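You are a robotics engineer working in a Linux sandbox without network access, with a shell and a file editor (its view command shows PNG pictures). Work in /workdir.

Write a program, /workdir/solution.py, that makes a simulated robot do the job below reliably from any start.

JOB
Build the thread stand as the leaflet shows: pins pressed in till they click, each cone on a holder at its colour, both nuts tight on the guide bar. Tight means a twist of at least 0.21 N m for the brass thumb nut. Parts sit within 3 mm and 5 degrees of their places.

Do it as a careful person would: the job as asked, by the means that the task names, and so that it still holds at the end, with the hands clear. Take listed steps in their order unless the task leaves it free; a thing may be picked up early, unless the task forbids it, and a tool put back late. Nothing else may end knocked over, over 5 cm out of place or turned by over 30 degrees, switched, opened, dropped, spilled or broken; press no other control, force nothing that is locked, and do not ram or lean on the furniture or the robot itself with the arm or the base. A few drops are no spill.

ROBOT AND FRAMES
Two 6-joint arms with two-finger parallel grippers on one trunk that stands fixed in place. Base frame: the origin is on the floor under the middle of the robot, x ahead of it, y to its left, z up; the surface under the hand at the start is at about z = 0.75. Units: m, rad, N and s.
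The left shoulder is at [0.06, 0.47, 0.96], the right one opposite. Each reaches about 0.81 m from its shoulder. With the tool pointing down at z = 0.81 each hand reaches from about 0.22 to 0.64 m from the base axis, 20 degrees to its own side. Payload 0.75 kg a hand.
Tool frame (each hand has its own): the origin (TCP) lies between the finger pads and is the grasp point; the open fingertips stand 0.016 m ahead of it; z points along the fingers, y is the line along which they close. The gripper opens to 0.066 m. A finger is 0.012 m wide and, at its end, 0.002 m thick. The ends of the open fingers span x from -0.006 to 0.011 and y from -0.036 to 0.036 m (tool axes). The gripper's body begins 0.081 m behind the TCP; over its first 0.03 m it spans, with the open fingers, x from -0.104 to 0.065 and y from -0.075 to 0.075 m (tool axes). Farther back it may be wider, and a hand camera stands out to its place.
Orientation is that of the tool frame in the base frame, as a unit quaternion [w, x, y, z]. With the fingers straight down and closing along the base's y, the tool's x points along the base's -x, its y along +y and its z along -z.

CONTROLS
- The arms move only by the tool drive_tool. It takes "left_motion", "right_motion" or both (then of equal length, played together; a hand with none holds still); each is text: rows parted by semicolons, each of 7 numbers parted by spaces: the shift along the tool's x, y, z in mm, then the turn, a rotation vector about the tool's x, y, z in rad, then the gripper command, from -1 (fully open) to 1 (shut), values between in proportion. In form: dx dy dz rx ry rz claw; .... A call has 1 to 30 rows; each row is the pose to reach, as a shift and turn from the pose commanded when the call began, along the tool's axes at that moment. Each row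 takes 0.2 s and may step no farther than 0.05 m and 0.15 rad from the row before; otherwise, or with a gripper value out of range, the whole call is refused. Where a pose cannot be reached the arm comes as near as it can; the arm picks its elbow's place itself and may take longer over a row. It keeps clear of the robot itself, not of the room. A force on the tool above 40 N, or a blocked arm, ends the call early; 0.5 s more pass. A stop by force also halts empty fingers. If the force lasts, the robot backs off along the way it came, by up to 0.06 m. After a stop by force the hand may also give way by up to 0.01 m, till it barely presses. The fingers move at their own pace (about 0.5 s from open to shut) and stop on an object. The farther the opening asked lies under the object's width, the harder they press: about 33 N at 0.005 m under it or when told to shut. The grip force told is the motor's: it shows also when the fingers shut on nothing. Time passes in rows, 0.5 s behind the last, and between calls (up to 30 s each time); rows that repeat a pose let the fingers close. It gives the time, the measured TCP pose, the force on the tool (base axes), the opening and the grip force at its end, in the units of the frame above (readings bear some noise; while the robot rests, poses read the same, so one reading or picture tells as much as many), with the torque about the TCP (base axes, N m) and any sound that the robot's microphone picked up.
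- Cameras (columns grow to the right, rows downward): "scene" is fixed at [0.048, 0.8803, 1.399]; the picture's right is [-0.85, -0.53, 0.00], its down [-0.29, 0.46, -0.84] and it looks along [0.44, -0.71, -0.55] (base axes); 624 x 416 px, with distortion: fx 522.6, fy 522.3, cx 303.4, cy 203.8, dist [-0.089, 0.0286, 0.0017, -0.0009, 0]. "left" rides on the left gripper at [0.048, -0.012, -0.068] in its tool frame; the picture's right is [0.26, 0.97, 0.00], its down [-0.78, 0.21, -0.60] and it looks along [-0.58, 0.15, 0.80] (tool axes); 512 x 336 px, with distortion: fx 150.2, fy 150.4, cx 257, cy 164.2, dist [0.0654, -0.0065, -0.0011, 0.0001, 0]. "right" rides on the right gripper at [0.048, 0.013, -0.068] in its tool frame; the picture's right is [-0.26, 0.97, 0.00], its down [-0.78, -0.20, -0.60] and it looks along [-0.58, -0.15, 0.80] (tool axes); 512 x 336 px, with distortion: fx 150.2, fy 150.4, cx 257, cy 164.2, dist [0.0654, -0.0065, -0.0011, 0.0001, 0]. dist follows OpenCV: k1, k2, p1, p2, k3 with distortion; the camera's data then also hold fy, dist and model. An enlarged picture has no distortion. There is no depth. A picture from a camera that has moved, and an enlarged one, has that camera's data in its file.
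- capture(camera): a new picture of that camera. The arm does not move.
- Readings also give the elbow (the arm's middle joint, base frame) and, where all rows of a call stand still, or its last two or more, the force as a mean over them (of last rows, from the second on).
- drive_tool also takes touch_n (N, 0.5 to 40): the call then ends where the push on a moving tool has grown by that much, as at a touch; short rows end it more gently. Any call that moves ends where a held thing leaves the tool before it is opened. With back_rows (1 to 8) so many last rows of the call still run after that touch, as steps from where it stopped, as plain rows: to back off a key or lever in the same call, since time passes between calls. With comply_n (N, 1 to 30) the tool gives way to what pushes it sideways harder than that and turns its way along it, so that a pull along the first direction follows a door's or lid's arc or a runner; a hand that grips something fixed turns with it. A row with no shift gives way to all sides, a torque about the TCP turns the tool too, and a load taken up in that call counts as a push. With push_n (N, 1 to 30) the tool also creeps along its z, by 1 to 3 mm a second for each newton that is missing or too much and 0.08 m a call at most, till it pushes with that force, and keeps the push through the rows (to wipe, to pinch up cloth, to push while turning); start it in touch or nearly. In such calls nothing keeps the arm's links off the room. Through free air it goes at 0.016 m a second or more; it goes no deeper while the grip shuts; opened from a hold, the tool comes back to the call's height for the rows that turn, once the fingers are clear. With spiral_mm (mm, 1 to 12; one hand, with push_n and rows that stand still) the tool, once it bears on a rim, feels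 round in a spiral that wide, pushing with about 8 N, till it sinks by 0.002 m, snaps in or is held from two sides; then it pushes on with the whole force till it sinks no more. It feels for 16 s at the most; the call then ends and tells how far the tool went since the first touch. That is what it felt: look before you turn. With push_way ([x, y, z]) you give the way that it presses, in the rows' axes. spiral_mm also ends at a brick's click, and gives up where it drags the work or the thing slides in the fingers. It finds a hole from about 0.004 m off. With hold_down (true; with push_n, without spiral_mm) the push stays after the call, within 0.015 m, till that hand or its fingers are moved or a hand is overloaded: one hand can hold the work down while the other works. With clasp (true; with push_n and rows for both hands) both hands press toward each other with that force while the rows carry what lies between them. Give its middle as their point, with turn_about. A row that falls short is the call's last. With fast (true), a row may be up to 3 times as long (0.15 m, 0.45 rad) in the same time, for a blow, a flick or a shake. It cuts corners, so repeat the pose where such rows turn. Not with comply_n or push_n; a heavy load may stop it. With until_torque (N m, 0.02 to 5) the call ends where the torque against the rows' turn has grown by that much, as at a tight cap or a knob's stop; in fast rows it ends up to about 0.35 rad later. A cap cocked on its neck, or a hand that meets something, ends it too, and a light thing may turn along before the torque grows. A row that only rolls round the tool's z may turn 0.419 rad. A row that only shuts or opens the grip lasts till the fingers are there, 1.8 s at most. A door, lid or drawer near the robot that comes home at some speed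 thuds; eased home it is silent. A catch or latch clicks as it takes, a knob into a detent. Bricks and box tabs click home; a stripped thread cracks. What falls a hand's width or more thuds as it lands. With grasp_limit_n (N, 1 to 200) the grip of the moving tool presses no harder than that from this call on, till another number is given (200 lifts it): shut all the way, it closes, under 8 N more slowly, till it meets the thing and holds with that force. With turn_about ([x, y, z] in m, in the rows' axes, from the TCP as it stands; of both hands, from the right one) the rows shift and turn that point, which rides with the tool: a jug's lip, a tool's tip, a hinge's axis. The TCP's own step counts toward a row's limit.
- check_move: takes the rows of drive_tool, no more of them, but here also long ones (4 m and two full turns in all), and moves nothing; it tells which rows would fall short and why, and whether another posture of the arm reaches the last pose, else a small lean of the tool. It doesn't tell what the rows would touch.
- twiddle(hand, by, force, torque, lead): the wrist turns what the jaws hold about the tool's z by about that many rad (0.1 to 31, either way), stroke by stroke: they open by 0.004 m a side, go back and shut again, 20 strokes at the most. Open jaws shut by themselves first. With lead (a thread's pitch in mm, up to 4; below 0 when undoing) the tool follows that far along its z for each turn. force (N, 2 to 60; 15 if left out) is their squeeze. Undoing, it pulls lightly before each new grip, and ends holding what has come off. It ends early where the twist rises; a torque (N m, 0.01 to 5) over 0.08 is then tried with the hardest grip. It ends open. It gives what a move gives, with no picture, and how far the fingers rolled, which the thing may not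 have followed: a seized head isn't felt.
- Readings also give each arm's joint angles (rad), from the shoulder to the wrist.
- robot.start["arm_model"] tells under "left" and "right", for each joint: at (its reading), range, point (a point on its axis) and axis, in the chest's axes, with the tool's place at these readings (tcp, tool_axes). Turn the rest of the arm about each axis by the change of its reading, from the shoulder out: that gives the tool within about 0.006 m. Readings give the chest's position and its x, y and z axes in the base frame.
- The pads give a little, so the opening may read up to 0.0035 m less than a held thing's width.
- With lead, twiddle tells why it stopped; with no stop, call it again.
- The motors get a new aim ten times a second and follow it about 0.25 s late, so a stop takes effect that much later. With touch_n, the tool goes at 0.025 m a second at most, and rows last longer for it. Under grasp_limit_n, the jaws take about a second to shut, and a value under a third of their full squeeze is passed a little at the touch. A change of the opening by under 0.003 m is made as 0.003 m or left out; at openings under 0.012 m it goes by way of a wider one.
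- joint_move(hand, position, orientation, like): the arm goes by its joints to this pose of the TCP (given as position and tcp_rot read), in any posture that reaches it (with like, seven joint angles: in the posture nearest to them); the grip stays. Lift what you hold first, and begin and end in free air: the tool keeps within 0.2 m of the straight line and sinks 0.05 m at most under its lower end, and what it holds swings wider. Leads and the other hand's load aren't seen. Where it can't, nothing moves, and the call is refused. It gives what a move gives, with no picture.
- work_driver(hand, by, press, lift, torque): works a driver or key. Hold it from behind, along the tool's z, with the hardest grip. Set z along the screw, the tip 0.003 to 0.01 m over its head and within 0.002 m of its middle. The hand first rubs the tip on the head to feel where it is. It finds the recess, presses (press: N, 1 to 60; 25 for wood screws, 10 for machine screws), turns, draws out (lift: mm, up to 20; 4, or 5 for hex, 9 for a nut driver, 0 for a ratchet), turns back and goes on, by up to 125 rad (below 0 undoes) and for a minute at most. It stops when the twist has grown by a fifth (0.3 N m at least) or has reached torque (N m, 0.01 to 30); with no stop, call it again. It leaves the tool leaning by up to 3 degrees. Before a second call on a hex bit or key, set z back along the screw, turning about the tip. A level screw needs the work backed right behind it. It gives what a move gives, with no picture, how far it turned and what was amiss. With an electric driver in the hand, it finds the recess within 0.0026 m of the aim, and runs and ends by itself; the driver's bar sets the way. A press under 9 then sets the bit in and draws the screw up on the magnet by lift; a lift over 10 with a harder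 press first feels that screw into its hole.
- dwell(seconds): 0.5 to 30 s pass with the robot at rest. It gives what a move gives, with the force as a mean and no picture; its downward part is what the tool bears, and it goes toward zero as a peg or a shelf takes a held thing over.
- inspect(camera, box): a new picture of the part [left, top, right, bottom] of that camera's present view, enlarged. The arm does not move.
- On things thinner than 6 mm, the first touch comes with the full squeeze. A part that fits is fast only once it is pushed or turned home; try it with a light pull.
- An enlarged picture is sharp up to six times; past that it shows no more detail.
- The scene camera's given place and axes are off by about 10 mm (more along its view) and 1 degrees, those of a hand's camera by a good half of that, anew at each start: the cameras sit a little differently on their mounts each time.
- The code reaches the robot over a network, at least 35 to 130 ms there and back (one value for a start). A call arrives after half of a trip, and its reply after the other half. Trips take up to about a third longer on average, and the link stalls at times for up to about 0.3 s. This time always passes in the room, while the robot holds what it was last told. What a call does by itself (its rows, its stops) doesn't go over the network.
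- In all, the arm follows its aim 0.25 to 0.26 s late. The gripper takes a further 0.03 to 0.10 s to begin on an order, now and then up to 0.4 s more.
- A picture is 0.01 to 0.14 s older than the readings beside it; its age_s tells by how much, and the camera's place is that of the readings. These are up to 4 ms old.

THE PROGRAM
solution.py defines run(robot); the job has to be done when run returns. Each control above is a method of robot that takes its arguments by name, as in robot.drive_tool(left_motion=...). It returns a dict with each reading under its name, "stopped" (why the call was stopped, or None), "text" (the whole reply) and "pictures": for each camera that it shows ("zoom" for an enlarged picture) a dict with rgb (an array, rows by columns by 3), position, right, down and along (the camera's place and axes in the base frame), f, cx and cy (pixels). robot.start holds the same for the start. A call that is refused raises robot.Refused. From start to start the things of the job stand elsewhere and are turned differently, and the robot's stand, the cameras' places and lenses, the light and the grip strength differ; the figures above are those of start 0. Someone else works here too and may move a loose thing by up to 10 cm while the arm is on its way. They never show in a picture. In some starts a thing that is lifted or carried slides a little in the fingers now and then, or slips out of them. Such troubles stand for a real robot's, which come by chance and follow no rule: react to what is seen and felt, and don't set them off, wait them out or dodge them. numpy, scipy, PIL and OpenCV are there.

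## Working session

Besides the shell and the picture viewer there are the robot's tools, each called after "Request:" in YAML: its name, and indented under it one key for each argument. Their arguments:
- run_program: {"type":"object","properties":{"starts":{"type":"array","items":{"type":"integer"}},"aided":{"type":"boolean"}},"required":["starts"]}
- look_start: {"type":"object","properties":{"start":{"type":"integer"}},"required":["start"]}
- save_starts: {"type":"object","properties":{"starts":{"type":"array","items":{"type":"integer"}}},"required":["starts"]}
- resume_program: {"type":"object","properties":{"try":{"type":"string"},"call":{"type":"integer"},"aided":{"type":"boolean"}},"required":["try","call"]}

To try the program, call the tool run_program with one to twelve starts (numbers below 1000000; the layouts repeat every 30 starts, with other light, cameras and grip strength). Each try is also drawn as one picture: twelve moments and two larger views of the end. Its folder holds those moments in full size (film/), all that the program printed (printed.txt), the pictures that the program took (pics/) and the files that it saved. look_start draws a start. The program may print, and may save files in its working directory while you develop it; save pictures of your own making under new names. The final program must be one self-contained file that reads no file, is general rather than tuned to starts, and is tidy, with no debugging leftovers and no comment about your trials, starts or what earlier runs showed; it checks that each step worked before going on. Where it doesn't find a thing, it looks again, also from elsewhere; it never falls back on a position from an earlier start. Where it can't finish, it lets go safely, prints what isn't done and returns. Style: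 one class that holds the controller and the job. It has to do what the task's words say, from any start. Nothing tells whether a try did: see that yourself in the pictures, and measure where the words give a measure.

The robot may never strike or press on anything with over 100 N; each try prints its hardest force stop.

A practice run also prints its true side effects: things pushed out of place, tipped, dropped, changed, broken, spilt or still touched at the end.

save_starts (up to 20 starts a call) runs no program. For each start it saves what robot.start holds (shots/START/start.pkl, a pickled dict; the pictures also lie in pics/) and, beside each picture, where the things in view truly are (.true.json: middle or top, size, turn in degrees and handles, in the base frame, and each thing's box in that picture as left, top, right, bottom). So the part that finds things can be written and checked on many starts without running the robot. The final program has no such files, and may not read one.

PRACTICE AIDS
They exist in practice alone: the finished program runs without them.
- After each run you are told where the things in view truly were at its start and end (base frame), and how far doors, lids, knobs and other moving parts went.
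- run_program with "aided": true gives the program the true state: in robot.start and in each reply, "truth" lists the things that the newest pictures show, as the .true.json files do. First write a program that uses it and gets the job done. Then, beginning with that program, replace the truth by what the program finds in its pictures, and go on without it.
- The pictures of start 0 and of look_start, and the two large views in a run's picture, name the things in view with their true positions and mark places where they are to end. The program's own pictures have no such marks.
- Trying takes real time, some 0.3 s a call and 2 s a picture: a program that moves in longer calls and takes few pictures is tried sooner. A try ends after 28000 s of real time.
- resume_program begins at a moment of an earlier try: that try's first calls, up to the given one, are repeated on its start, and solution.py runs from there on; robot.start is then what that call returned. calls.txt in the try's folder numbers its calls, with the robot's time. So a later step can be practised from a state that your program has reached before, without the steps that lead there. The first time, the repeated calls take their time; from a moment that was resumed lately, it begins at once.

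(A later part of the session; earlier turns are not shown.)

View /workdir/v/m0.png

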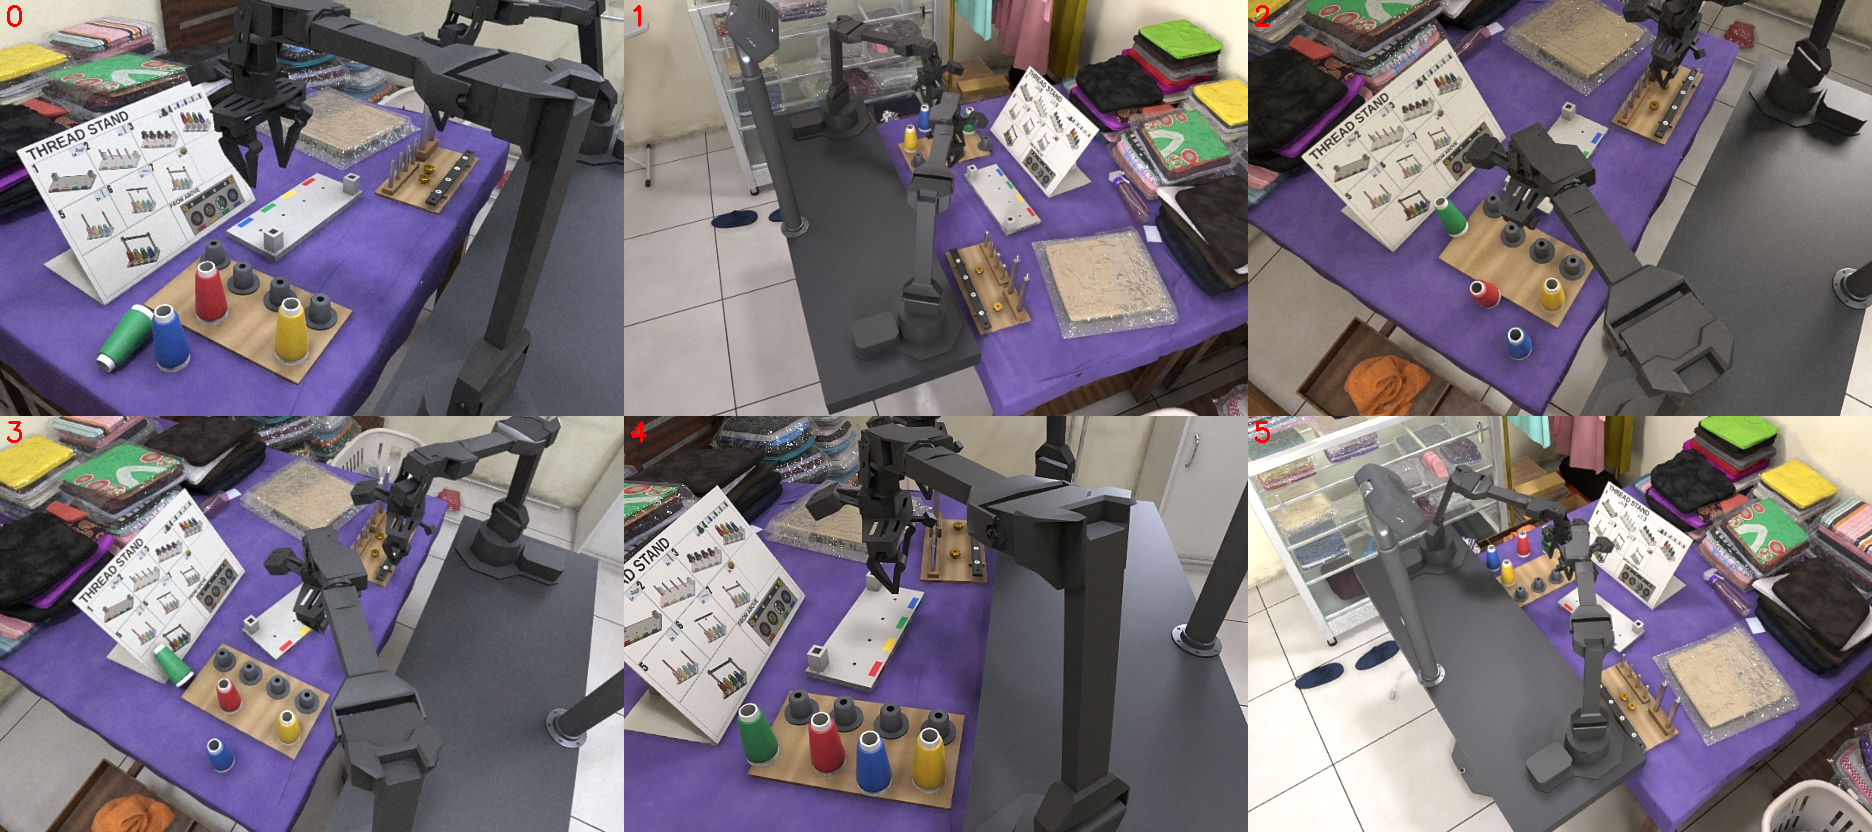

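```bash
cd /workdir; python3 -c "
import json,pickle
for i in range(30):
    T={}
    th=[]
    for c in ('scene','left','right'):
        for t in json.load(open(f'shots/{i}/pics/000_{c}.true.json'))['things']:
            if not any(u['name']==t['name'] and u['centre']==t['centre'] for u in th): th.append(t)
    d=pickle.load(open(f'shots/{i}/start.pkl','rb'))
    b=[t for t in th if 'base' in t['name']][0]
    g=[t for t in th if 'guide' in t['name']]
    s=f'{i:2d} base {b[\"centre\"][:2]} {b[\"yaw\"]:.0f} bar {g[0][\"centre\"][:2] if g else None} {g[0][\"yaw\"] if g else None} '
    for t in th:
        if 'thread cone' in t['name']: s+=f' {t[\"name\"][0]}({t[\"centre\"][0]:.2f},{t[\"centre\"][1]:.2f},t{t[\"tilt\"]})'
    s+=' H:'
    for t in th:
        if 'holder' in t['name']: s+=f' ({t[\"centre\"][0]:.2f},{t[\"centre\"][1]:.2f},t{t[\"tilt\"]})'
    print(s)
    o=set(t['name'] for t in th)-{'thread stand base','cone holder','red thread cone','yellow thread cone','green thread cone','blue thread cone','square mast','thread guide bar','spool pin'}
    print('      ',d['pictures']['scene']['position'], round(d['pictures']['scene']['f']),d['pictures']['scene']['rgb'].shape, round(d['pictures']['left']['f']), d['left_position'],d['right_position'],d['chest position'],o)
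"
```

```text
 0 base [0.552, 0.068] 83 bar [0.312, -0.255] -91.0  r(0.51,0.41,t0) y(0.35,0.41,t0) g(0.58,0.54,t96) b(0.50,0.51,t0) H: (0.35,0.32,t0) (0.43,0.32,t0) (0.51,0.32,t0) (0.60,0.29,t0)
       [0.048  0.8803 1.399 ] 523 (416, 624, 3) 150 [0.4066, 0.3786, 1.0652] [0.2869, -0.0217, 1.0231] [0.0002, 0.0, 0.9599] set()
 1 base [0.505, -0.046] 94 bar [0.248, -0.362] -92.0  r(0.42,0.33,t0) y(0.29,0.32,t0) g(0.54,0.34,t0) b(0.39,0.42,t0) H: (0.29,0.23,t0) (0.37,0.23,t0) (0.45,0.23,t0) (0.57,0.23,t0)
       [-0.1672 -1.1607  2.1022] 523 (416, 624, 3) 150 [0.3141, 0.1626, 1.0741] [0.2714, -0.0971, 1.0684] [-0.0001, -0.0001, 0.9601] set()
 2 base [0.521, -0.021] -91 bar [0.324, -0.362] -89.0  r(0.47,0.39,t11) y(0.34,0.32,t0) g(0.64,0.27,t14) b(0.35,0.43,t0) H: (0.34,0.23,t0) (0.42,0.23,t0) (0.50,0.23,t0) (0.58,0.18,t0)
       [0.1698 0.5787 1.7177] 450 (416, 624, 3) 150 [0.4059, 0.2603, 1.0226] [0.3238, -0.1403, 1.0596] [0.0, -0.0001, 0.9597] set()
 3 base [0.485, -0.057] -107 bar [0.329, -0.416] -90.0  r(0.50,0.27,t0) y(0.34,0.27,t0) g(0.67,0.26,t53) b(0.44,0.39,t0) H: (0.34,0.17,t0) (0.42,0.17,t0) (0.50,0.17,t0) (0.58,0.17,t0)
       [0.16   0.5255 1.6494] 396 (416, 624, 3) 150 [0.3371, 0.1043, 1.027] [0.2693, -0.1029, 1.0664] [-0.0, -0.0001, 0.9599] set()
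 4 base [0.419, -0.009] -98 bar [0.237, -0.384] -83.0  r(0.40,0.32,t0) y(0.24,0.32,t0) g(0.51,0.32,t0) b(0.32,0.34,t0) H: (0.24,0.23,t0) (0.32,0.23,t0) (0.40,0.23,t0) (0.48,0.23,t0)
       [0.1747 0.7267 1.4063] 491 (416, 624, 3) 150 [0.326, 0.1348, 1.0077] [0.3211, -0.1462, 1.0295] [0.0002, 0.0001, 0.9597] set()
 5 base [0.422, -0.073] -81 bar [0.226, -0.409] -96.0  r(0.38,0.37,t0) y(0.24,0.27,t0) g(0.47,0.34,t11) b(0.23,0.37,t0) H: (0.24,0.18,t0) (0.32,0.17,t0) (0.40,0.17,t0) (0.50,0.18,t0)
       [-0.3919 -0.9368  2.2555] 523 (416, 624, 3) 150 [0.3419, 0.0827, 0.9646] [0.2612, -0.1233, 1.0845] [0.0, 0.0001, 0.9601] set()
 6 base [0.489, -0.006] -95 bar [0.294, -0.348] -96.0  r(0.45,0.32,t0) y(0.29,0.32,t0) g(0.53,0.32,t0) b(0.36,0.35,t0) H: (0.29,0.23,t0) (0.37,0.23,t0) (0.45,0.23,t0) (0.55,0.22,t0)
       [-0.2161  1.1903  1.9123] 523 (416, 624, 3) 150 [0.3165, 0.1574, 1.0597] [0.265, -0.1135, 1.063] [-0.0001, -0.0001, 0.9598] set()
 7 base [0.475, -0.05] -91 bar [0.225, -0.416] -93.0  r(0.41,0.38,t0) y(0.24,0.27,t0) g(0.50,0.35,t0) b(0.33,0.40,t96) H: (0.24,0.17,t0) (0.32,0.17,t0) (0.40,0.17,t0) (0.48,0.17,t0)
       [-0.3189  0.8065  1.7302] 523 (416, 624, 3) 150 [0.269, 0.1049, 1.0707] [0.3756, -0.1797, 0.9908] [0.0001, -0.0001, 0.9599] set()
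 8 base [0.461, -0.054] 84 bar [0.315, -0.425] -82.0  r(0.51,0.37,t0) y(0.34,0.27,t0) g(0.60,0.26,t0) b(0.42,0.27,t0) H: (0.34,0.17,t0) (0.42,0.17,t0) (0.50,0.17,t0) (0.58,0.17,t0)
       [0.0644 0.8996 2.2927] 523 (416, 624, 3) 150 [0.2771, 0.0822, 1.0719] [0.3068, -0.1758, 1.0918] [-0.0, -0.0001, 0.9597] set()
 9 base [0.433, -0.018] -67 bar [0.269, -0.36] -90.0  r(0.48,0.44,t0) y(0.29,0.32,t0) g(0.56,0.32,t0) b(0.30,0.41,t0) H: (0.29,0.23,t0) (0.37,0.23,t0) (0.45,0.23,t0) (0.53,0.23,t0)
       [-0.1261  1.2442  2.0534] 523 (416, 624, 3) 150 [0.3183, 0.154, 1.0652] [0.2752, -0.0849, 1.081] [0.0, -0.0, 0.96] set()
10 base [0.509, -0.06] -106 bar [0.329, -0.414] -92.0  r(0.49,0.38,t0) y(0.34,0.27,t0) g(0.60,0.27,t0) b(0.42,0.27,t0) H: (0.34,0.17,t0) (0.42,0.17,t0) (0.50,0.17,t0) (0.58,0.17,t0)
       [-0.5881 -0.8601  2.0858] 523 (416, 624, 3) 150 [0.3345, 0.111, 0.993] [0.3146, -0.1594, 1.0495] [-0.0, -0.0, 0.9601] set()
11 base [0.406, 0.093] -3 bar [0.283, -0.204] -97.0  r(0.45,0.57,t0) y(0.27,0.45,t0) g(0.55,0.54,t0) b(0.32,0.57,t0) H: (0.27,0.36,t0) (0.35,0.36,t0) (0.43,0.36,t0) (0.52,0.36,t0)
       [-0.2346  0.9542  1.7916] 523 (416, 624, 3) 150 [0.2869, 0.3453, 1.0726] [0.2891, 0.008, 1.0401] [-0.0002, 0.0001, 0.96] set()
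12 base [0.509, -0.058] -76 bar [0.31, -0.406] -94.0  r(0.58,0.40,t0) y(0.34,0.27,t0) g(0.62,0.31,t12) b(0.46,0.35,t0) H: (0.34,0.17,t0) (0.42,0.17,t0) (0.52,0.17,t0) (0.63,0.17,t16)
       [0.2191 0.7584 1.4124] 486 (416, 624, 3) 150 [0.2734, 0.0927, 1.0649] [0.3239, -0.1384, 1.0084] [-0.0, 0.0, 0.96] set()
13 base [0.452, -0.023] -81 bar [0.287, -0.367] -93.0  r(0.44,0.43,t0) y(0.30,0.31,t0) g(0.58,0.35,t17) b(0.38,0.31,t0) H: (0.30,0.22,t0) (0.38,0.22,t0) (0.46,0.22,t0) (0.56,0.22,t0)
       [ 0.1353 -0.5646  1.6989] 345 (416, 624, 3) 150 [0.3133, 0.1636, 1.076] [0.3161, -0.1569, 1.0654] [0.0, -0.0001, 0.96] set()
14 base [0.449, -0.09] -1 bar [0.298, -0.407] -91.0  r(0.53,0.30,t0) y(0.45,0.36,t0) g(0.61,0.33,t11) b(0.42,0.27,t0) H: (0.34,0.17,t0) (0.42,0.17,t0) (0.50,0.17,t0) (0.63,0.17,t15)
       [0.3417 0.7504 1.4021] 456 (416, 624, 3) 150 [0.2764, 0.0831, 1.0805] [0.3756, -0.1806, 0.9992] [-0.0, 0.0001, 0.9601] set()
15 base [0.363, 0.137] -74 bar [0.252, -0.239] -90.0  r(0.28,0.57,t0) y(0.24,0.47,t0) g(0.47,0.56,t0) b(0.32,0.47,t0) H: (0.24,0.38,t0) (0.32,0.38,t0) (0.40,0.38,t0) (0.48,0.38,t0)
       [-0.0653  0.7039  1.5907] 432 (416, 624, 3) 150 [0.3036, 0.372, 1.081] [0.3524, 0.0125, 0.9647] [0.0002, 0.0, 0.9599] set()
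16 base [0.549, -0.02] -90 bar [0.346, -0.36] -89.0  r(0.56,0.42,t0) y(0.39,0.33,t0) g(0.66,0.38,t13) b(0.47,0.36,t0) H: (0.38,0.24,t0) (0.46,0.23,t0) (0.54,0.23,t0) (0.64,0.20,t0)
       [0.2452 0.5272 1.691 ] 407 (416, 624, 3) 150 [0.3772, 0.1774, 0.9893] [0.263, -0.1173, 1.0689] [0.0002, 0.0, 0.9599] set()
17 base [0.507, 0.028] 94 bar [0.267, -0.266] -87.0  r(0.46,0.52,t0) y(0.29,0.41,t0) g(0.53,0.41,t0) b(0.38,0.52,t0) H: (0.29,0.33,t0) (0.37,0.33,t0) (0.45,0.33,t0) (0.54,0.30,t0)
       [ 0.1373 -0.1442  1.8467] 335 (416, 624, 3) 150 [0.342, 0.2401, 1.0947] [0.2855, -0.0403, 1.0577] [-0.0002, -0.0, 0.9602] set()
18 base [0.391, -0.046] -89 bar [0.224, -0.425] -96.0  r(0.35,0.27,t0) y(0.24,0.27,t0) g(0.52,0.32,t12) b(0.24,0.37,t0) H: (0.24,0.17,t0) (0.32,0.17,t0) (0.40,0.17,t0) (0.52,0.17,t0)
       [-0.0902 -0.662   1.6469] 374 (416, 624, 3) 150 [0.2778, 0.0782, 1.051] [0.3247, -0.1383, 1.0055] [-0.0001, -0.0, 0.96] set()
19 base [0.483, 0.052] -94 bar [0.31, -0.316] -86.0  r(0.50,0.37,t0) y(0.34,0.37,t0) g(0.59,0.40,t0) b(0.45,0.48,t0) H: (0.34,0.28,t0) (0.42,0.28,t0) (0.50,0.28,t0) (0.61,0.27,t0)
       [-0.2043 -0.7668  2.3307] 523 (416, 624, 3) 150 [0.4002, 0.2999, 1.0565] [0.2802, -0.0686, 1.056] [0.0001, 0.0001, 0.96] set()
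20 base [0.382, 0.028] 106 bar [0.219, -0.317] -92.0  r(0.40,0.48,t0) y(0.24,0.36,t0) g(0.51,0.36,t0) b(0.31,0.47,t0) H: (0.24,0.28,t0) (0.32,0.28,t0) (0.40,0.31,t0) (0.48,0.25,t0)
       [-0.075  -0.8233  1.8663] 451 (416, 624, 3) 150 [0.406, 0.3062, 1.0682] [0.2824, -0.056, 1.0518] [0.0, 0.0001, 0.9601] set()
21 base [0.472, -0.069] -66 bar [0.319, -0.422] -99.0  r(0.48,0.38,t0) y(0.34,0.28,t0) g(0.62,0.28,t0) b(0.43,0.30,t0) H: (0.34,0.19,t0) (0.42,0.19,t0) (0.53,0.18,t0) (0.62,0.18,t0)
       [ 0.2522 -0.8299  1.5143] 348 (416, 624, 3) 150 [0.3301, 0.125, 1.0029] [0.2627, -0.1199, 1.0722] [-0.0, -0.0001, 0.96] set()
22 base [0.451, -0.073] -93 bar [0.347, -0.437] -90.0  r(0.50,0.27,t0) y(0.34,0.27,t0) g(0.58,0.31,t0) b(0.48,0.36,t0) H: (0.34,0.17,t0) (0.42,0.17,t0) (0.50,0.17,t0) (0.61,0.17,t0)
       [0.1591 0.7233 1.9409] 513 (416, 624, 3) 150 [0.334, 0.1133, 1.0139] [0.4222, -0.2742, 1.037] [-0.0001, 0.0001, 0.96] set()
23 base [0.507, 0.128] 89 bar [0.277, -0.207] -90.0  r(0.42,0.56,t0) y(0.29,0.47,t0) g(0.56,0.54,t0) b(0.38,0.47,t0) H: (0.28,0.38,t0) (0.36,0.37,t0) (0.44,0.36,t0) (0.52,0.36,t0)
       [ 0.2057 -0.4103  1.7058] 337 (416, 624, 3) 150 [0.3096, 0.3501, 1.0733] [0.2867, 0.0205, 0.9647] [0.0001, 0.0001, 0.9598] set()
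24 base [0.492, -0.077] -88 bar [0.334, -0.432] -92.0  r(0.49,0.27,t0) y(0.35,0.36,t0) g(0.57,0.34,t0) b(0.41,0.27,t0) H: (0.33,0.17,t0) (0.41,0.18,t0) (0.49,0.18,t0) (0.61,0.17,t0)
       [-0.2155 -1.034   2.239 ] 523 (416, 624, 3) 150 [0.3352, 0.1095, 0.9887] [0.3581, -0.2147, 1.0623] [-0.0, -0.0001, 0.9598] set()
25 base [0.397, -0.018] 141 bar [0.268, -0.363] -92.0  r(0.45,0.32,t0) y(0.29,0.32,t0) g(0.54,0.40,t0) b(0.36,0.39,t11) H: (0.29,0.23,t0) (0.37,0.23,t0) (0.45,0.23,t0) (0.58,0.22,t14)
       [-0.037   0.7691  1.88  ] 523 (416, 624, 3) 150 [0.3881, 0.1515, 0.9664] [0.329, -0.1262, 0.9875] [-0.0, -0.0002, 0.9599] set()
26 base [0.507, -0.067] -77 bar [0.323, -0.446] -84.0  r(0.49,0.28,t0) y(0.34,0.27,t0) g(0.60,0.34,t0) b(0.44,0.39,t0) H: (0.34,0.17,t0) (0.42,0.17,t0) (0.50,0.20,t0) (0.60,0.17,t0)
       [ 0.1281 -0.8338  1.5025] 343 (416, 624, 3) 150 [0.3287, 0.1295, 0.9965] [0.2635, -0.1181, 1.0845] [-0.0001, 0.0001, 0.9601] set()
27 base [0.455, -0.075] -83 bar [0.319, -0.41] -90.0  r(0.50,0.27,t0) y(0.33,0.39,t0) g(0.61,0.26,t0) b(0.51,0.38,t0) H: (0.34,0.17,t0) (0.42,0.17,t0) (0.50,0.17,t0) (0.58,0.17,t0)
       [-0.1679  0.7138  1.9134] 523 (416, 624, 3) 150 [0.3124, 0.1647, 1.0823] [0.3138, -0.1623, 1.084] [0.0002, 0.0, 0.9599] set()
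28 base [0.367, -0.053] -60 bar [0.243, -0.428] -91.0  r(0.43,0.34,t0) y(0.24,0.27,t0) g(0.48,0.27,t0) b(0.38,0.39,t96) H: (0.24,0.17,t0) (0.32,0.17,t0) (0.40,0.17,t0) (0.48,0.17,t0)
       [-0.0474  1.1114  2.1607] 523 (416, 624, 3) 150 [0.343, 0.0819, 1.026] [0.3185, -0.1531, 1.0268] [0.0, -0.0, 0.96] set()
29 base [0.513, -0.062] 93 bar [0.26, -0.363] -88.0  r(0.44,0.42,t0) y(0.29,0.42,t0) g(0.57,0.44,t96) b(0.37,0.31,t0) H: (0.29,0.22,t0) (0.37,0.22,t0) (0.45,0.24,t0) (0.56,0.21,t0)
       [ 0.1559 -0.0348  1.9063] 429 (416, 624, 3) 150 [0.3641, 0.2034, 0.9974] [0.2694, -0.104, 1.0586] [-0.0, 0.0001, 0.96] set()
```

View /workdir/v/m1.png

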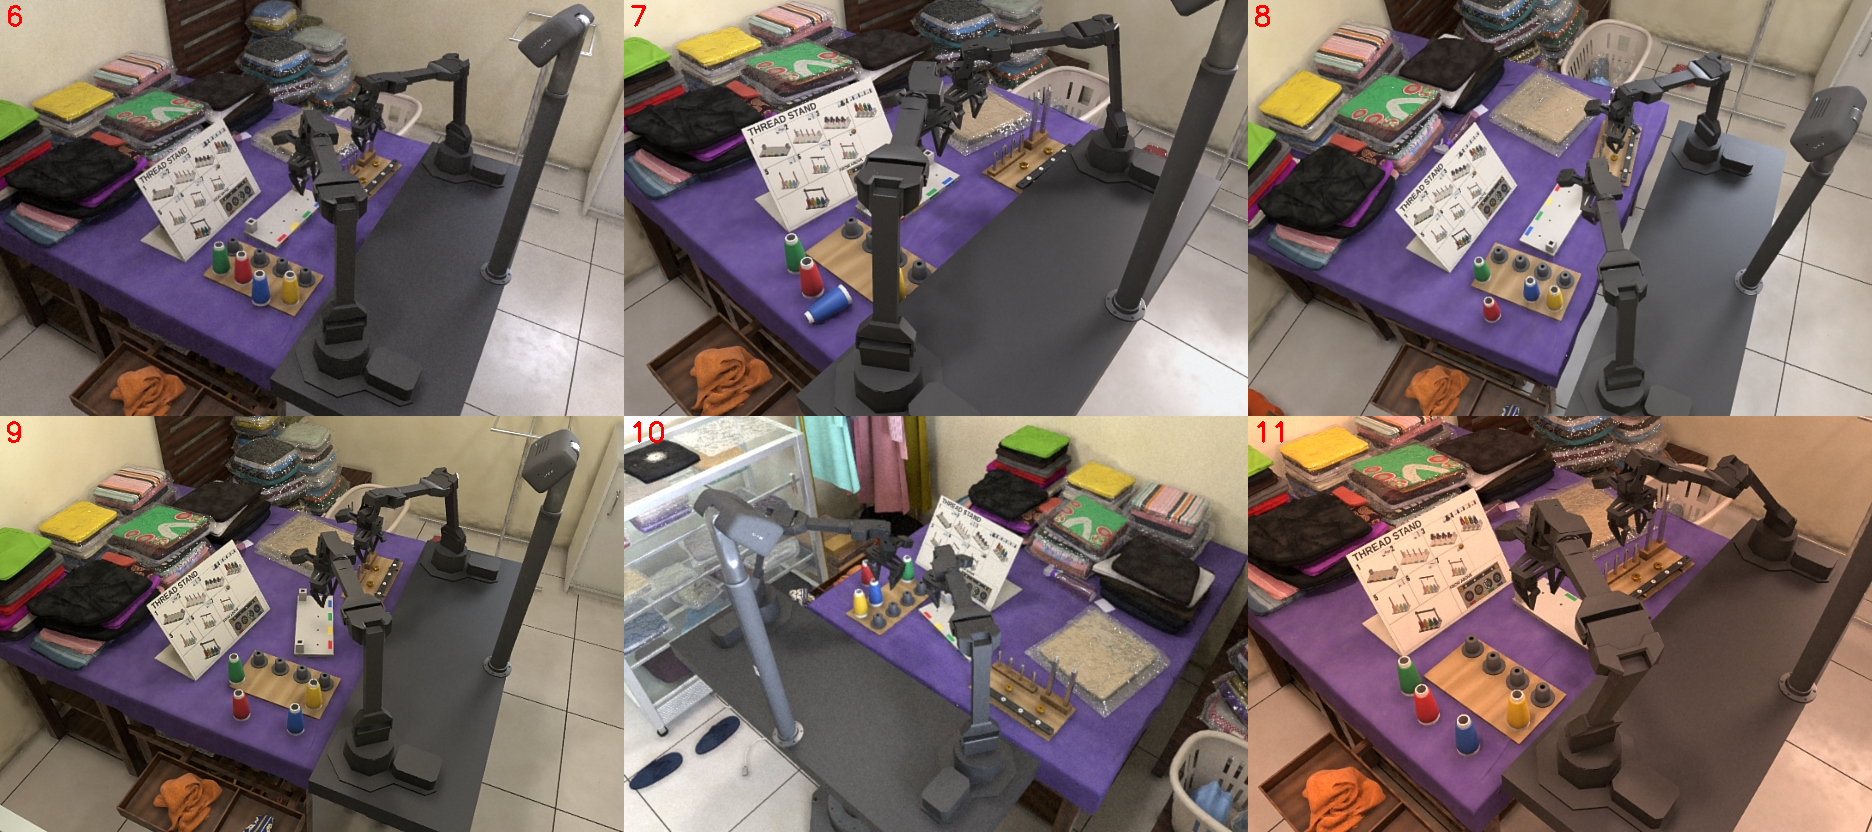

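```bash
cd /workdir; cat > solution.py <<'EOF'
import numpy as np
def run(robot):
    for box in ([10,70,270,310],[10,120,140,220],[110,80,240,180],[60,180,190,280],[150,150,280,250],[220,165,370,265],[370,100,490,215],[190,230,360,380]):
        r=robot.inspect(camera='scene',box=box)
        p=r['pictures']['zoom']
        print({k:(v if k!='rgb' else v.shape) for k,v in p.items()})
        print(r['text'])
    r=robot.inspect(camera='right',box=[70,70,250,200])
    p=r['pictures']['zoom']
    print({k:(v if k!='rgb' else v.shape) for k,v in p.items()})
    r=robot.capture(camera='right')
    print(r.keys()); print(r['text'])
EOF
```

```text
(no output)
```

Request:
run_program:
  starts: [0]
  aided: true

```text
start 0: the program ran to its end; ended at 1 s after 10 calls; force stops 0; side effects: none; picture: runs/003_start0/film.png
truly, at the start (base frame, m): thread stand base middle [0.552, 0.068, 0.778], turned 83.0 degrees; cone holder middle [0.352, 0.316, 0.779], turned -89.0 degrees; red thread cone middle [0.511, 0.408, 0.811], turned -89.0 degrees; cone holder middle [0.432, 0.317, 0.779], turned -89.0 degrees; yellow thread cone middle [0.351, 0.406, 0.811], turned -89.0 degrees; cone holder middle [0.512, 0.318, 0.779], turned -89.0 degrees; green thread cone middle [0.581, 0.538, 0.772], turned 10.0 degrees; cone holder middle [0.598, 0.295, 0.779], turned 15.0 degrees; blue thread cone middle [0.504, 0.512, 0.803], turned -177.0 degrees; square mast middle [0.417, -0.32, 0.861], turned -91.0 degrees; square mast middle [0.417, -0.384, 0.861], turned -91.0 degrees; thread guide bar middle [0.312, -0.255, 0.772], turned -91.0 degrees; spool pin middle [0.419, -0.124, 0.8], turned -91.0 degrees; spool pin middle [0.419, -0.169, 0.8],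 turned -91.0 degrees; spool pin middle [0.418, -0.214, 0.8], turned -91.0 degrees; spool pin middle [0.418, -0.259, 0.8], turned -91.0 degrees
truly, at the end (base frame, m): thread stand base middle [0.552, 0.068, 0.778], turned 83.0 degrees; cone holder middle [0.352, 0.316, 0.779], turned -89.0 degrees; red thread cone middle [0.511, 0.408, 0.811], turned -89.0 degrees; cone holder middle [0.432, 0.317, 0.779], turned -89.0 degrees; yellow thread cone middle [0.351, 0.406, 0.811], turned -89.0 degrees; cone holder middle [0.512, 0.318, 0.779], turned -89.0 degrees; green thread cone middle [0.581, 0.538, 0.772], turned 10.0 degrees; cone holder middle [0.598, 0.295, 0.779], turned 15.0 degrees; blue thread cone middle [0.504, 0.512, 0.803], turned -177.0 degrees; square mast middle [0.417, -0.32, 0.861], turned -91.0 degrees; square mast middle [0.417, -0.384, 0.861], turned -91.0 degrees; thread guide bar middle [0.312, -0.255, 0.772], turned -91.0 degrees; spool pin middle [0.419, -0.124, 0.8], turned -91.0 degrees; spool pin middle [0.419, -0.169, 0.8], turned -91.0 degrees; spool pin middle [0.418, -0.214, 0.8], turned -91.0 degrees; spool pin middle [0.418, -0.259, 0.8], turned -91.0 degrees
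 3)}
1.67 times; it has an f, cx and cy of its own
{'position': array([0.048 , 0.8803, 1.399 ]), 'right': array([-0.8488, -0.5287,  0.    ]), 'down': array([-0.2886,  0.4634, -0.8378]), 'along': array([ 0.443 , -0.7112, -0.5459]), 'f': 2101.9, 'cx': 1249.7, 'cy': 348.2, 'age_s': 0.028, 'rgb': (414, 624, 3)}
4.02 times; it has an f, cx and cy of its own
{'position': array([0.048 , 0.8803, 1.399 ]), 'right': array([-0.8488, -0.5287,  0.    ]), 'down': array([-0.2886,  0.4634, -0.8378]), 'along': array([ 0.443 , -0.7112, -0.5459]), 'f': 2112.6, 'cx': 837.6, 'cy': 510.1, 'age_s': 0.035, 'rgb': (414, 624, 3)}
4.04 times; it has an f, cx and cy of its own
{'position': array([0.048 , 0.8803, 1.399 ]), 'right': array([-0.8488, -0.5287,  0.    ]), 'down': array([-0.2886,  0.4634, -0.8378]), 'along': array([ 0.443 , -0.7112, -0.5459]), 'f': 2121.5, 'cx': 1046.3, 'cy': 99.1, 'age_s': 0.018, 'rgb': (414, 624, 3)}
4.06 times; it has an f, cx and cy of its own
{'position': array([0.048 , 0.8803, 1.399 ]), 'right': array([-0.8488, -0.5287,  0.    ]), 'down': array([-0.2886,  0.4634, -0.8378]), 'along': array([ 0.443 , -0.7112, -0.5459]), 'f': 2143.3, 'cx': 676.9, 'cy': 222.9, 'age_s': 0.035, 'rgb': (414, 624, 3)}
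4.10 times; it has an f, cx and cy of its own
{'position': array([0.048 , 0.8803, 1.399 ]), 'right': array([-0.8488, -0.5287,  0.    ]), 'down': array([-0.2886,  0.4634, -0.8378]), 'along': array([ 0.443 , -0.7112, -0.5459]), 'f': 2156.2, 'cx': 346.6, 'cy': 160.5, 'age_s': 0.042, 'rgb': (414, 624, 3)}
4.13 times; it has an f, cx and cy of its own
{'position': array([0.048 , 0.8803, 1.399 ]), 'right': array([-0.8488, -0.5287,  0.    ]), 'down': array([-0.2886,  0.4634, -0.8378]), 'along': array([ 0.443 , -0.7112, -0.5459]), 'f': 1850.4, 'cx': -142.0, 'cy': 374.1, 'age_s': 0.026, 'rgb': (414, 624, 3)}
3.54 times; it has an f, cx and cy of its own
{'position': array([0.048 , 0.8803, 1.399 ]), 'right': array([-0.8488, -0.5287,  0.    ]), 'down': array([-0.2886,  0.4634, -0.8378]), 'along': array([ 0.443 , -0.7112, -0.5459]), 'f': 1422.0, 'cx': 390.1, 'cy': -71.5, 'age_s': 0.033, 'rgb': (414, 624, 3)}
2.72 times; it has an f, cx and cy of its own
{'position': array([ 0.2402, -0.0082,  1.0905]), 'right': array([ 0.2499,  0.9681, -0.0176]), 'down': array([ 0.7813, -0.1909,  0.5943]), 'along': array([ 0.572 , -0.1622, -0.8041]), 'f': 392.6, 'cx': 491.7, 'cy': 239.6, 'age_s': 0.034, 'rgb': (333, 512, 3)}
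dict_keys(['stopped', 'text', 'taken', 'truth', 'pictures'])
taken
```

```bash
cd /workdir; ls -R runs/003_start0; cat runs/003_start0/calls.txt; python3 -c "
import cv2,numpy as np,glob
f=sorted(glob.glob('runs/003_start0/pics/*zoom*.png'))
print(f)
ims=[cv2.imread(x) for x in f]
cv2.imwrite('v/a.png',np.vstack([np.hstack(ims[:3]),np.hstack(ims[3:6])]))
"
```

```text
runs/003_start0:
calls.txt
film
film.png
pics
printed.txt
solution.py

runs/003_start0/film:
00_0s.png
01_0s.png
02_0s.png
03_0s.png
04_0s.png
05_0s.png
06_1s.png
07_1s.png
08_1s.png
09_1s.png
10_1s.png
11_1s.png

runs/003_start0/pics:
000_left.json
000_left.png
000_right.json
000_right.png
000_scene.json
000_scene.png
001_zoom.json
001_zoom.png
002_zoom.json
002_zoom.png
003_zoom.json
003_zoom.png
004_zoom.json
004_zoom.png
005_zoom.json
005_zoom.png
006_zoom.json
006_zoom.png
007_zoom.json
007_zoom.png
008_zoom.json
008_zoom.png
009_zoom.json
009_zoom.png
010_right.json
010_right.png
1 0.1 s inspect
2 0.2 s inspect
3 0.4 s inspect
4 0.5 s inspect
5 0.7 s inspect
6 0.8 s inspect
7 1.0 s inspect
8 1.1 s inspect
9 1.2 s inspect
10 1.4 s capture
['runs/003_start0/pics/001_zoom.png', 'runs/003_start0/pics/002_zoom.png', 'runs/003_start0/pics/003_zoom.png', 'runs/003_start0/pics/004_zoom.png', 'runs/003_start0/pics/005_zoom.png', 'runs/003_start0/pics/006_zoom.png', 'runs/003_start0/pics/007_zoom.png', 'runs/003_start0/pics/008_zoom.png', 'runs/003_start0/pics/009_zoom.png']
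```

View /workdir/v/a.png

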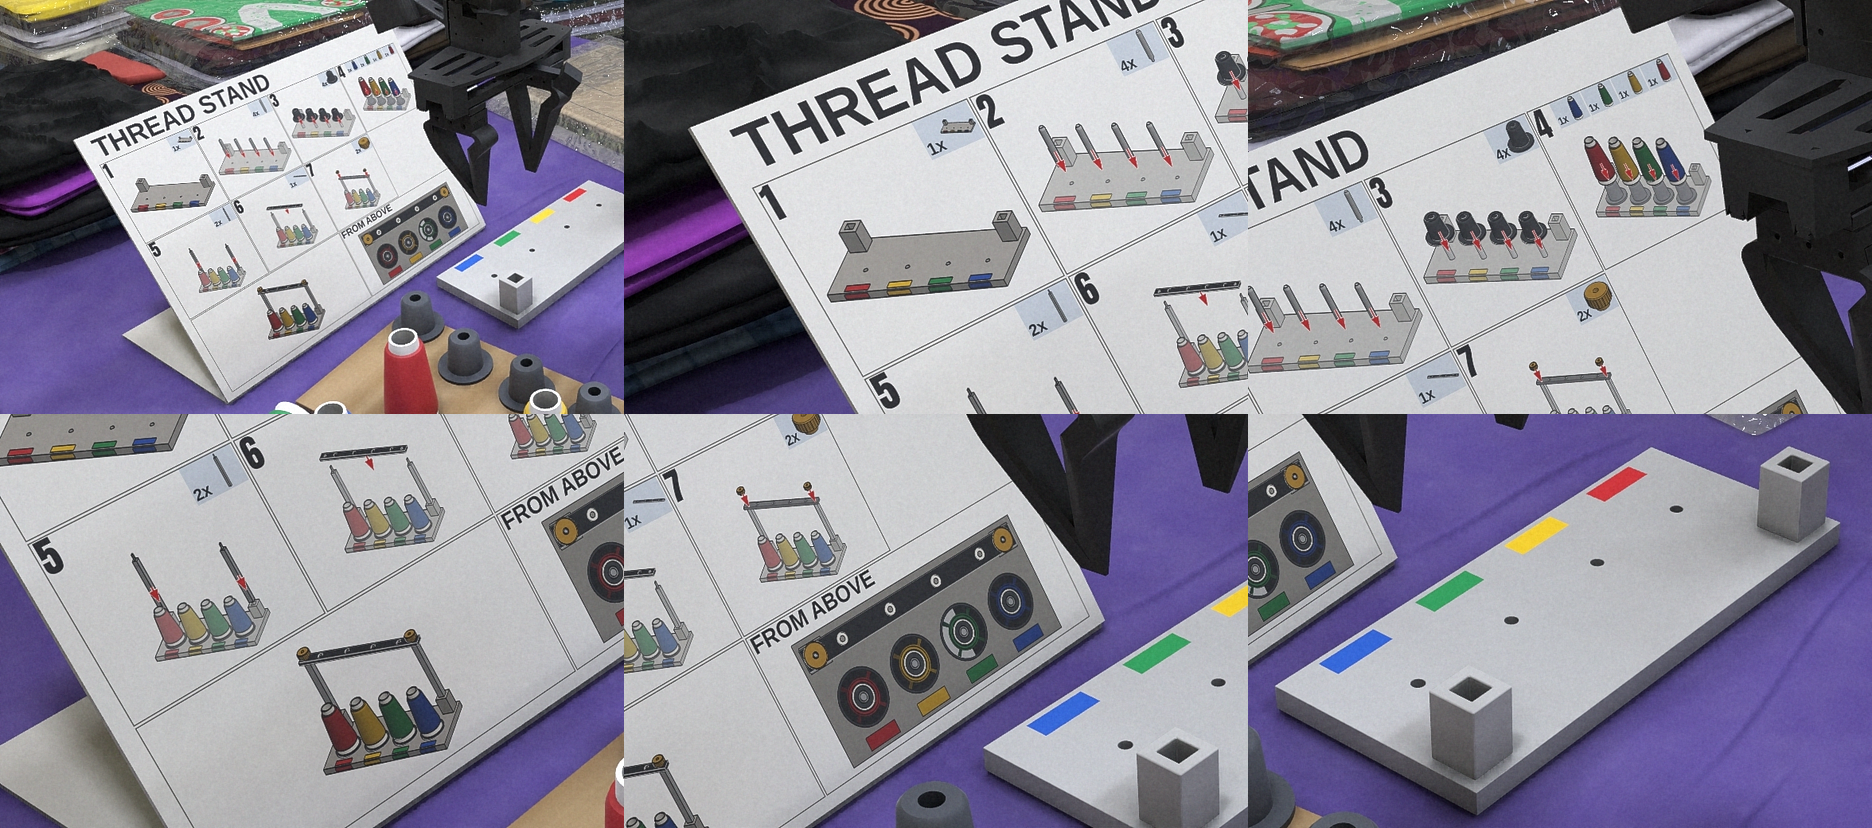

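```bash
cd /workdir; python3 -c "
import cv2,numpy as np,glob
f=sorted(glob.glob('runs/003_start0/pics/*zoom*.png'))
ims=[cv2.resize(cv2.imread(x),(936,621),interpolation=cv2.INTER_CUBIC) for x in f]
cv2.imwrite('v/a.png',np.vstack([np.hstack(ims[6:8]),np.hstack([ims[8],ims[4]])]))
"
```

```text
(no output)
```

View /workdir/v/a.png

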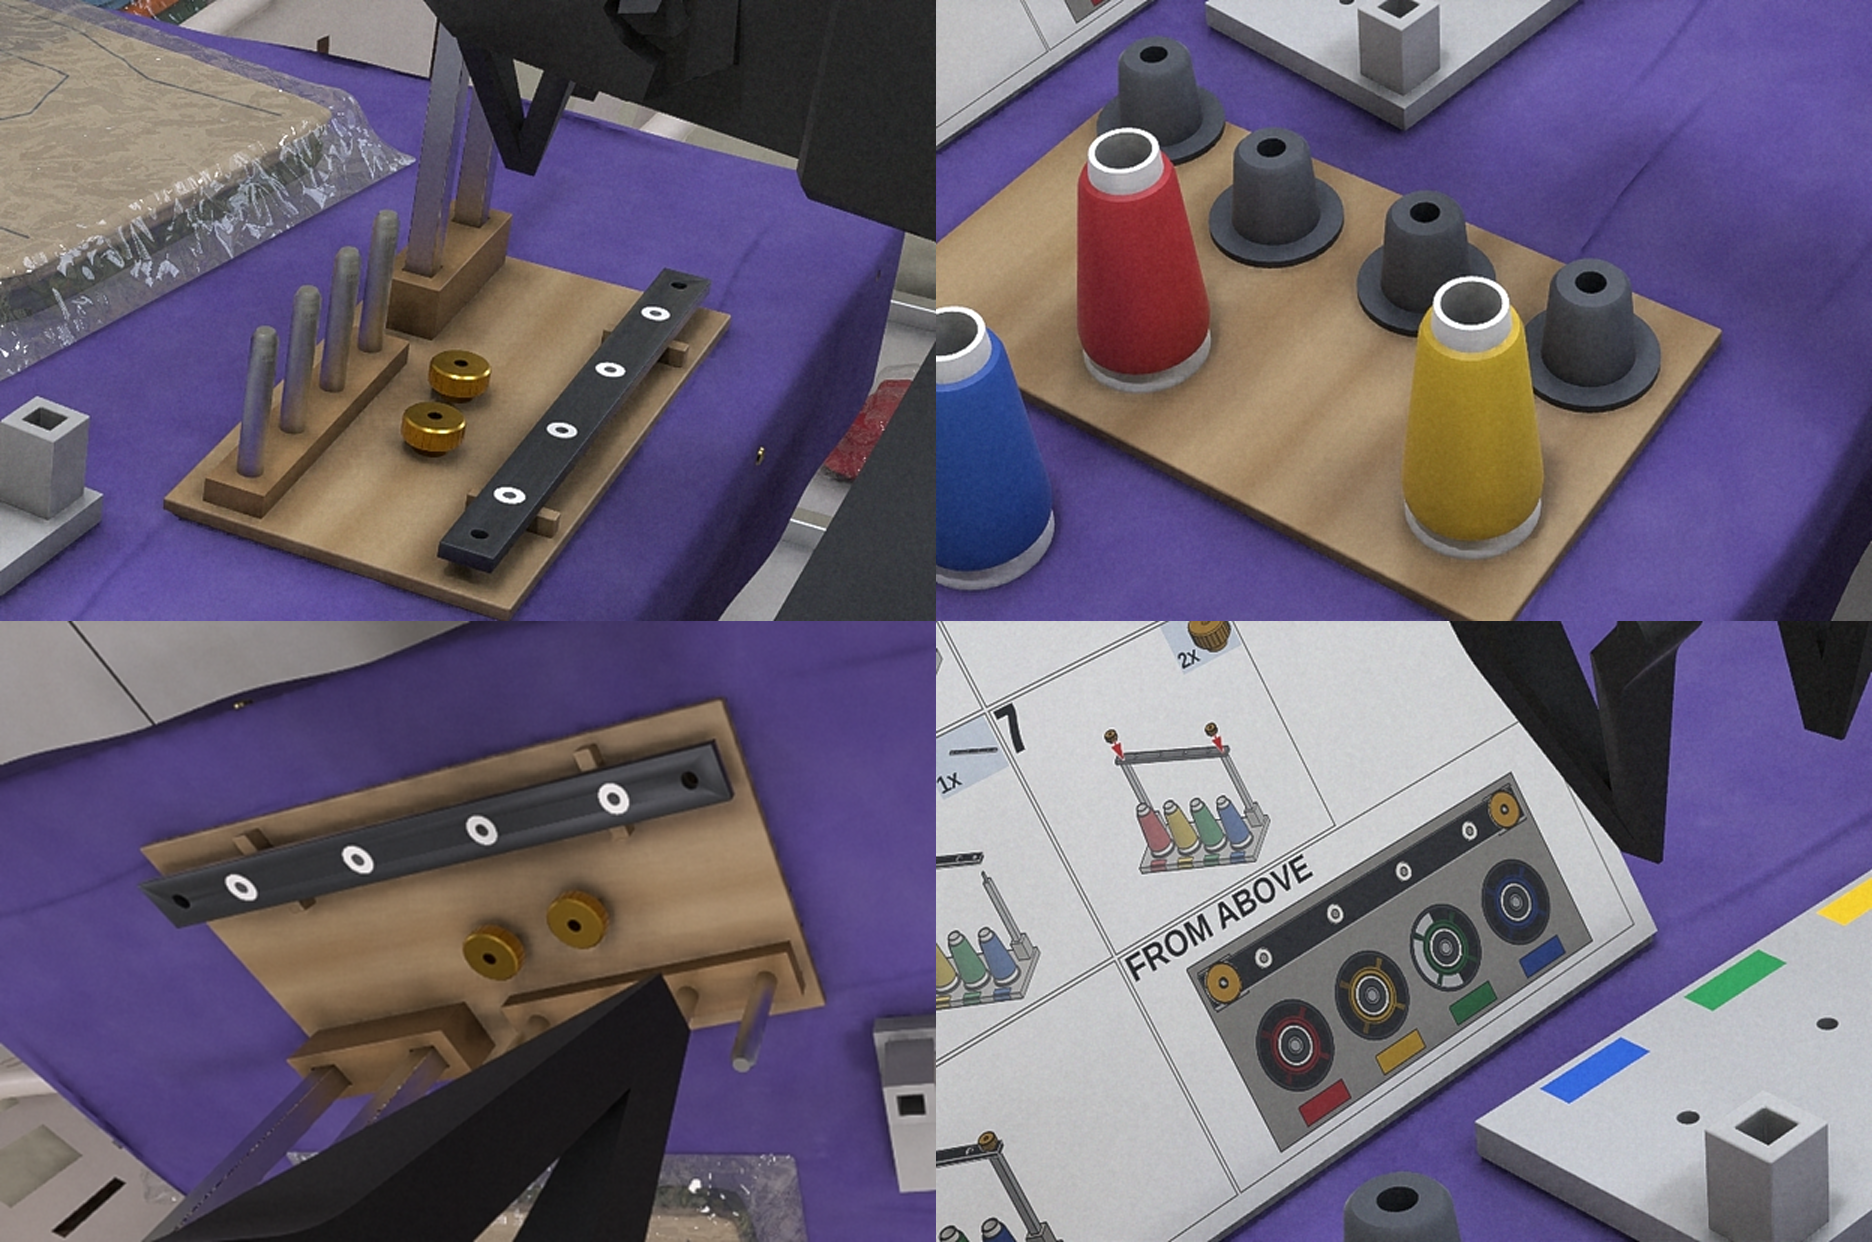

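Request:
look_start:
  start: 1

```text
time: 0.0
left_position: [0.3141, 0.1626, 1.0741]
left_tcp_rot: [-0.004, 0.001, 1.0, 0.006]
left_ft_force: [-0.4, 0.4, -0.8]
left_moment: [-0.04, -0.02, -0.01]
left_finger_gap: 0.066
left_gripper_force: 0.0
left_joint angles: [0.88, 0.148, 0.0, 1.337, 0.0, 1.674, 0.878]
left_elbow: [0.1259, 0.3898, 1.248]
right_position: [0.2714, -0.0971, 1.0684]
right_tcp_rot: [-0.003, -0.003, 1.0, -0.006]
right_ft_force: [0.0, 0.1, 0.0]
right_moment: [0.02, 0.02, -0.01]
right_finger_gap: 0.066
right_gripper_force: 0.2
right_joint angles: [1.056, 0.255, 0.0, 1.208, 0.0, 1.693, 1.049]
right_elbow: [0.1261, -0.354, 1.235]
chest position: [-0.0001, -0.0001, 0.9601]
chest axes: [[1.0, 0.0, 0.0], [0.0, 1.0, 0.0], [0.0, 0.0, 1.0]]
pictures: runs/004_start1/pics/000_scene.png, runs/004_start1/pics/000_right.png, runs/004_start1/pics/000_left.png
```

```bash
cd /workdir; cat > solution.py <<'EOF'
import numpy as np, time
def show(r):
    print({k:(v if k not in('pictures','truth','text') else (list(v) if k=='pictures' else '..')) for k,v in r.items()})
    print(r['text'])
def run(robot):
    t=time.time()
    r=robot.drive_tool(right_motion='-20 0 0 0 0 0 -1; -40 0 0 0 0 0 -1; -60 0 0 0 0 0 -1')
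    show(r); print('wall',time.time()-t); t=time.time()
    print(r.get('truth'))
    r=robot.dwell(seconds=1.0)
    show(r); print('wall',time.time()-t); t=time.time()
    r=robot.check_move(right_motion='-300 100 0 0 0 0 -1')
    show(r); print('wall',time.time()-t); t=time.time()
    r=robot.joint_move(hand='right',position=[0.35,-0.1,0.95],orientation=[0,0,1,0])
    show(r); print('wall',time.time()-t); t=time.time()
    r=robot.capture(camera='right')
    show(r); print('wall',time.time()-t); t=time.time()
    r=robot.inspect(camera='right',box=[200,100,300,166])
    show(r); print('wall',time.time()-t); t=time.time()
    r=robot.inspect(camera='right',box=[200,100,230,200])
    show(r); print('wall',time.time()-t); t=time.time()
    p=r['pictures']['zoom']
    print({k:(v if k!='rgb' else v.shape) for k,v in p.items()})
    r=robot.inspect(camera='right',box=[0,0,512,336])
    show(r); print('wall',time.time()-t); t=time.time()
    p=r['pictures']['zoom']
    print({k:(v if k!='rgb' else v.shape) for k,v in p.items()})
    print([a for a in dir(robot) if not a.startswith('_')])
EOF
```

```text
(no output)
```

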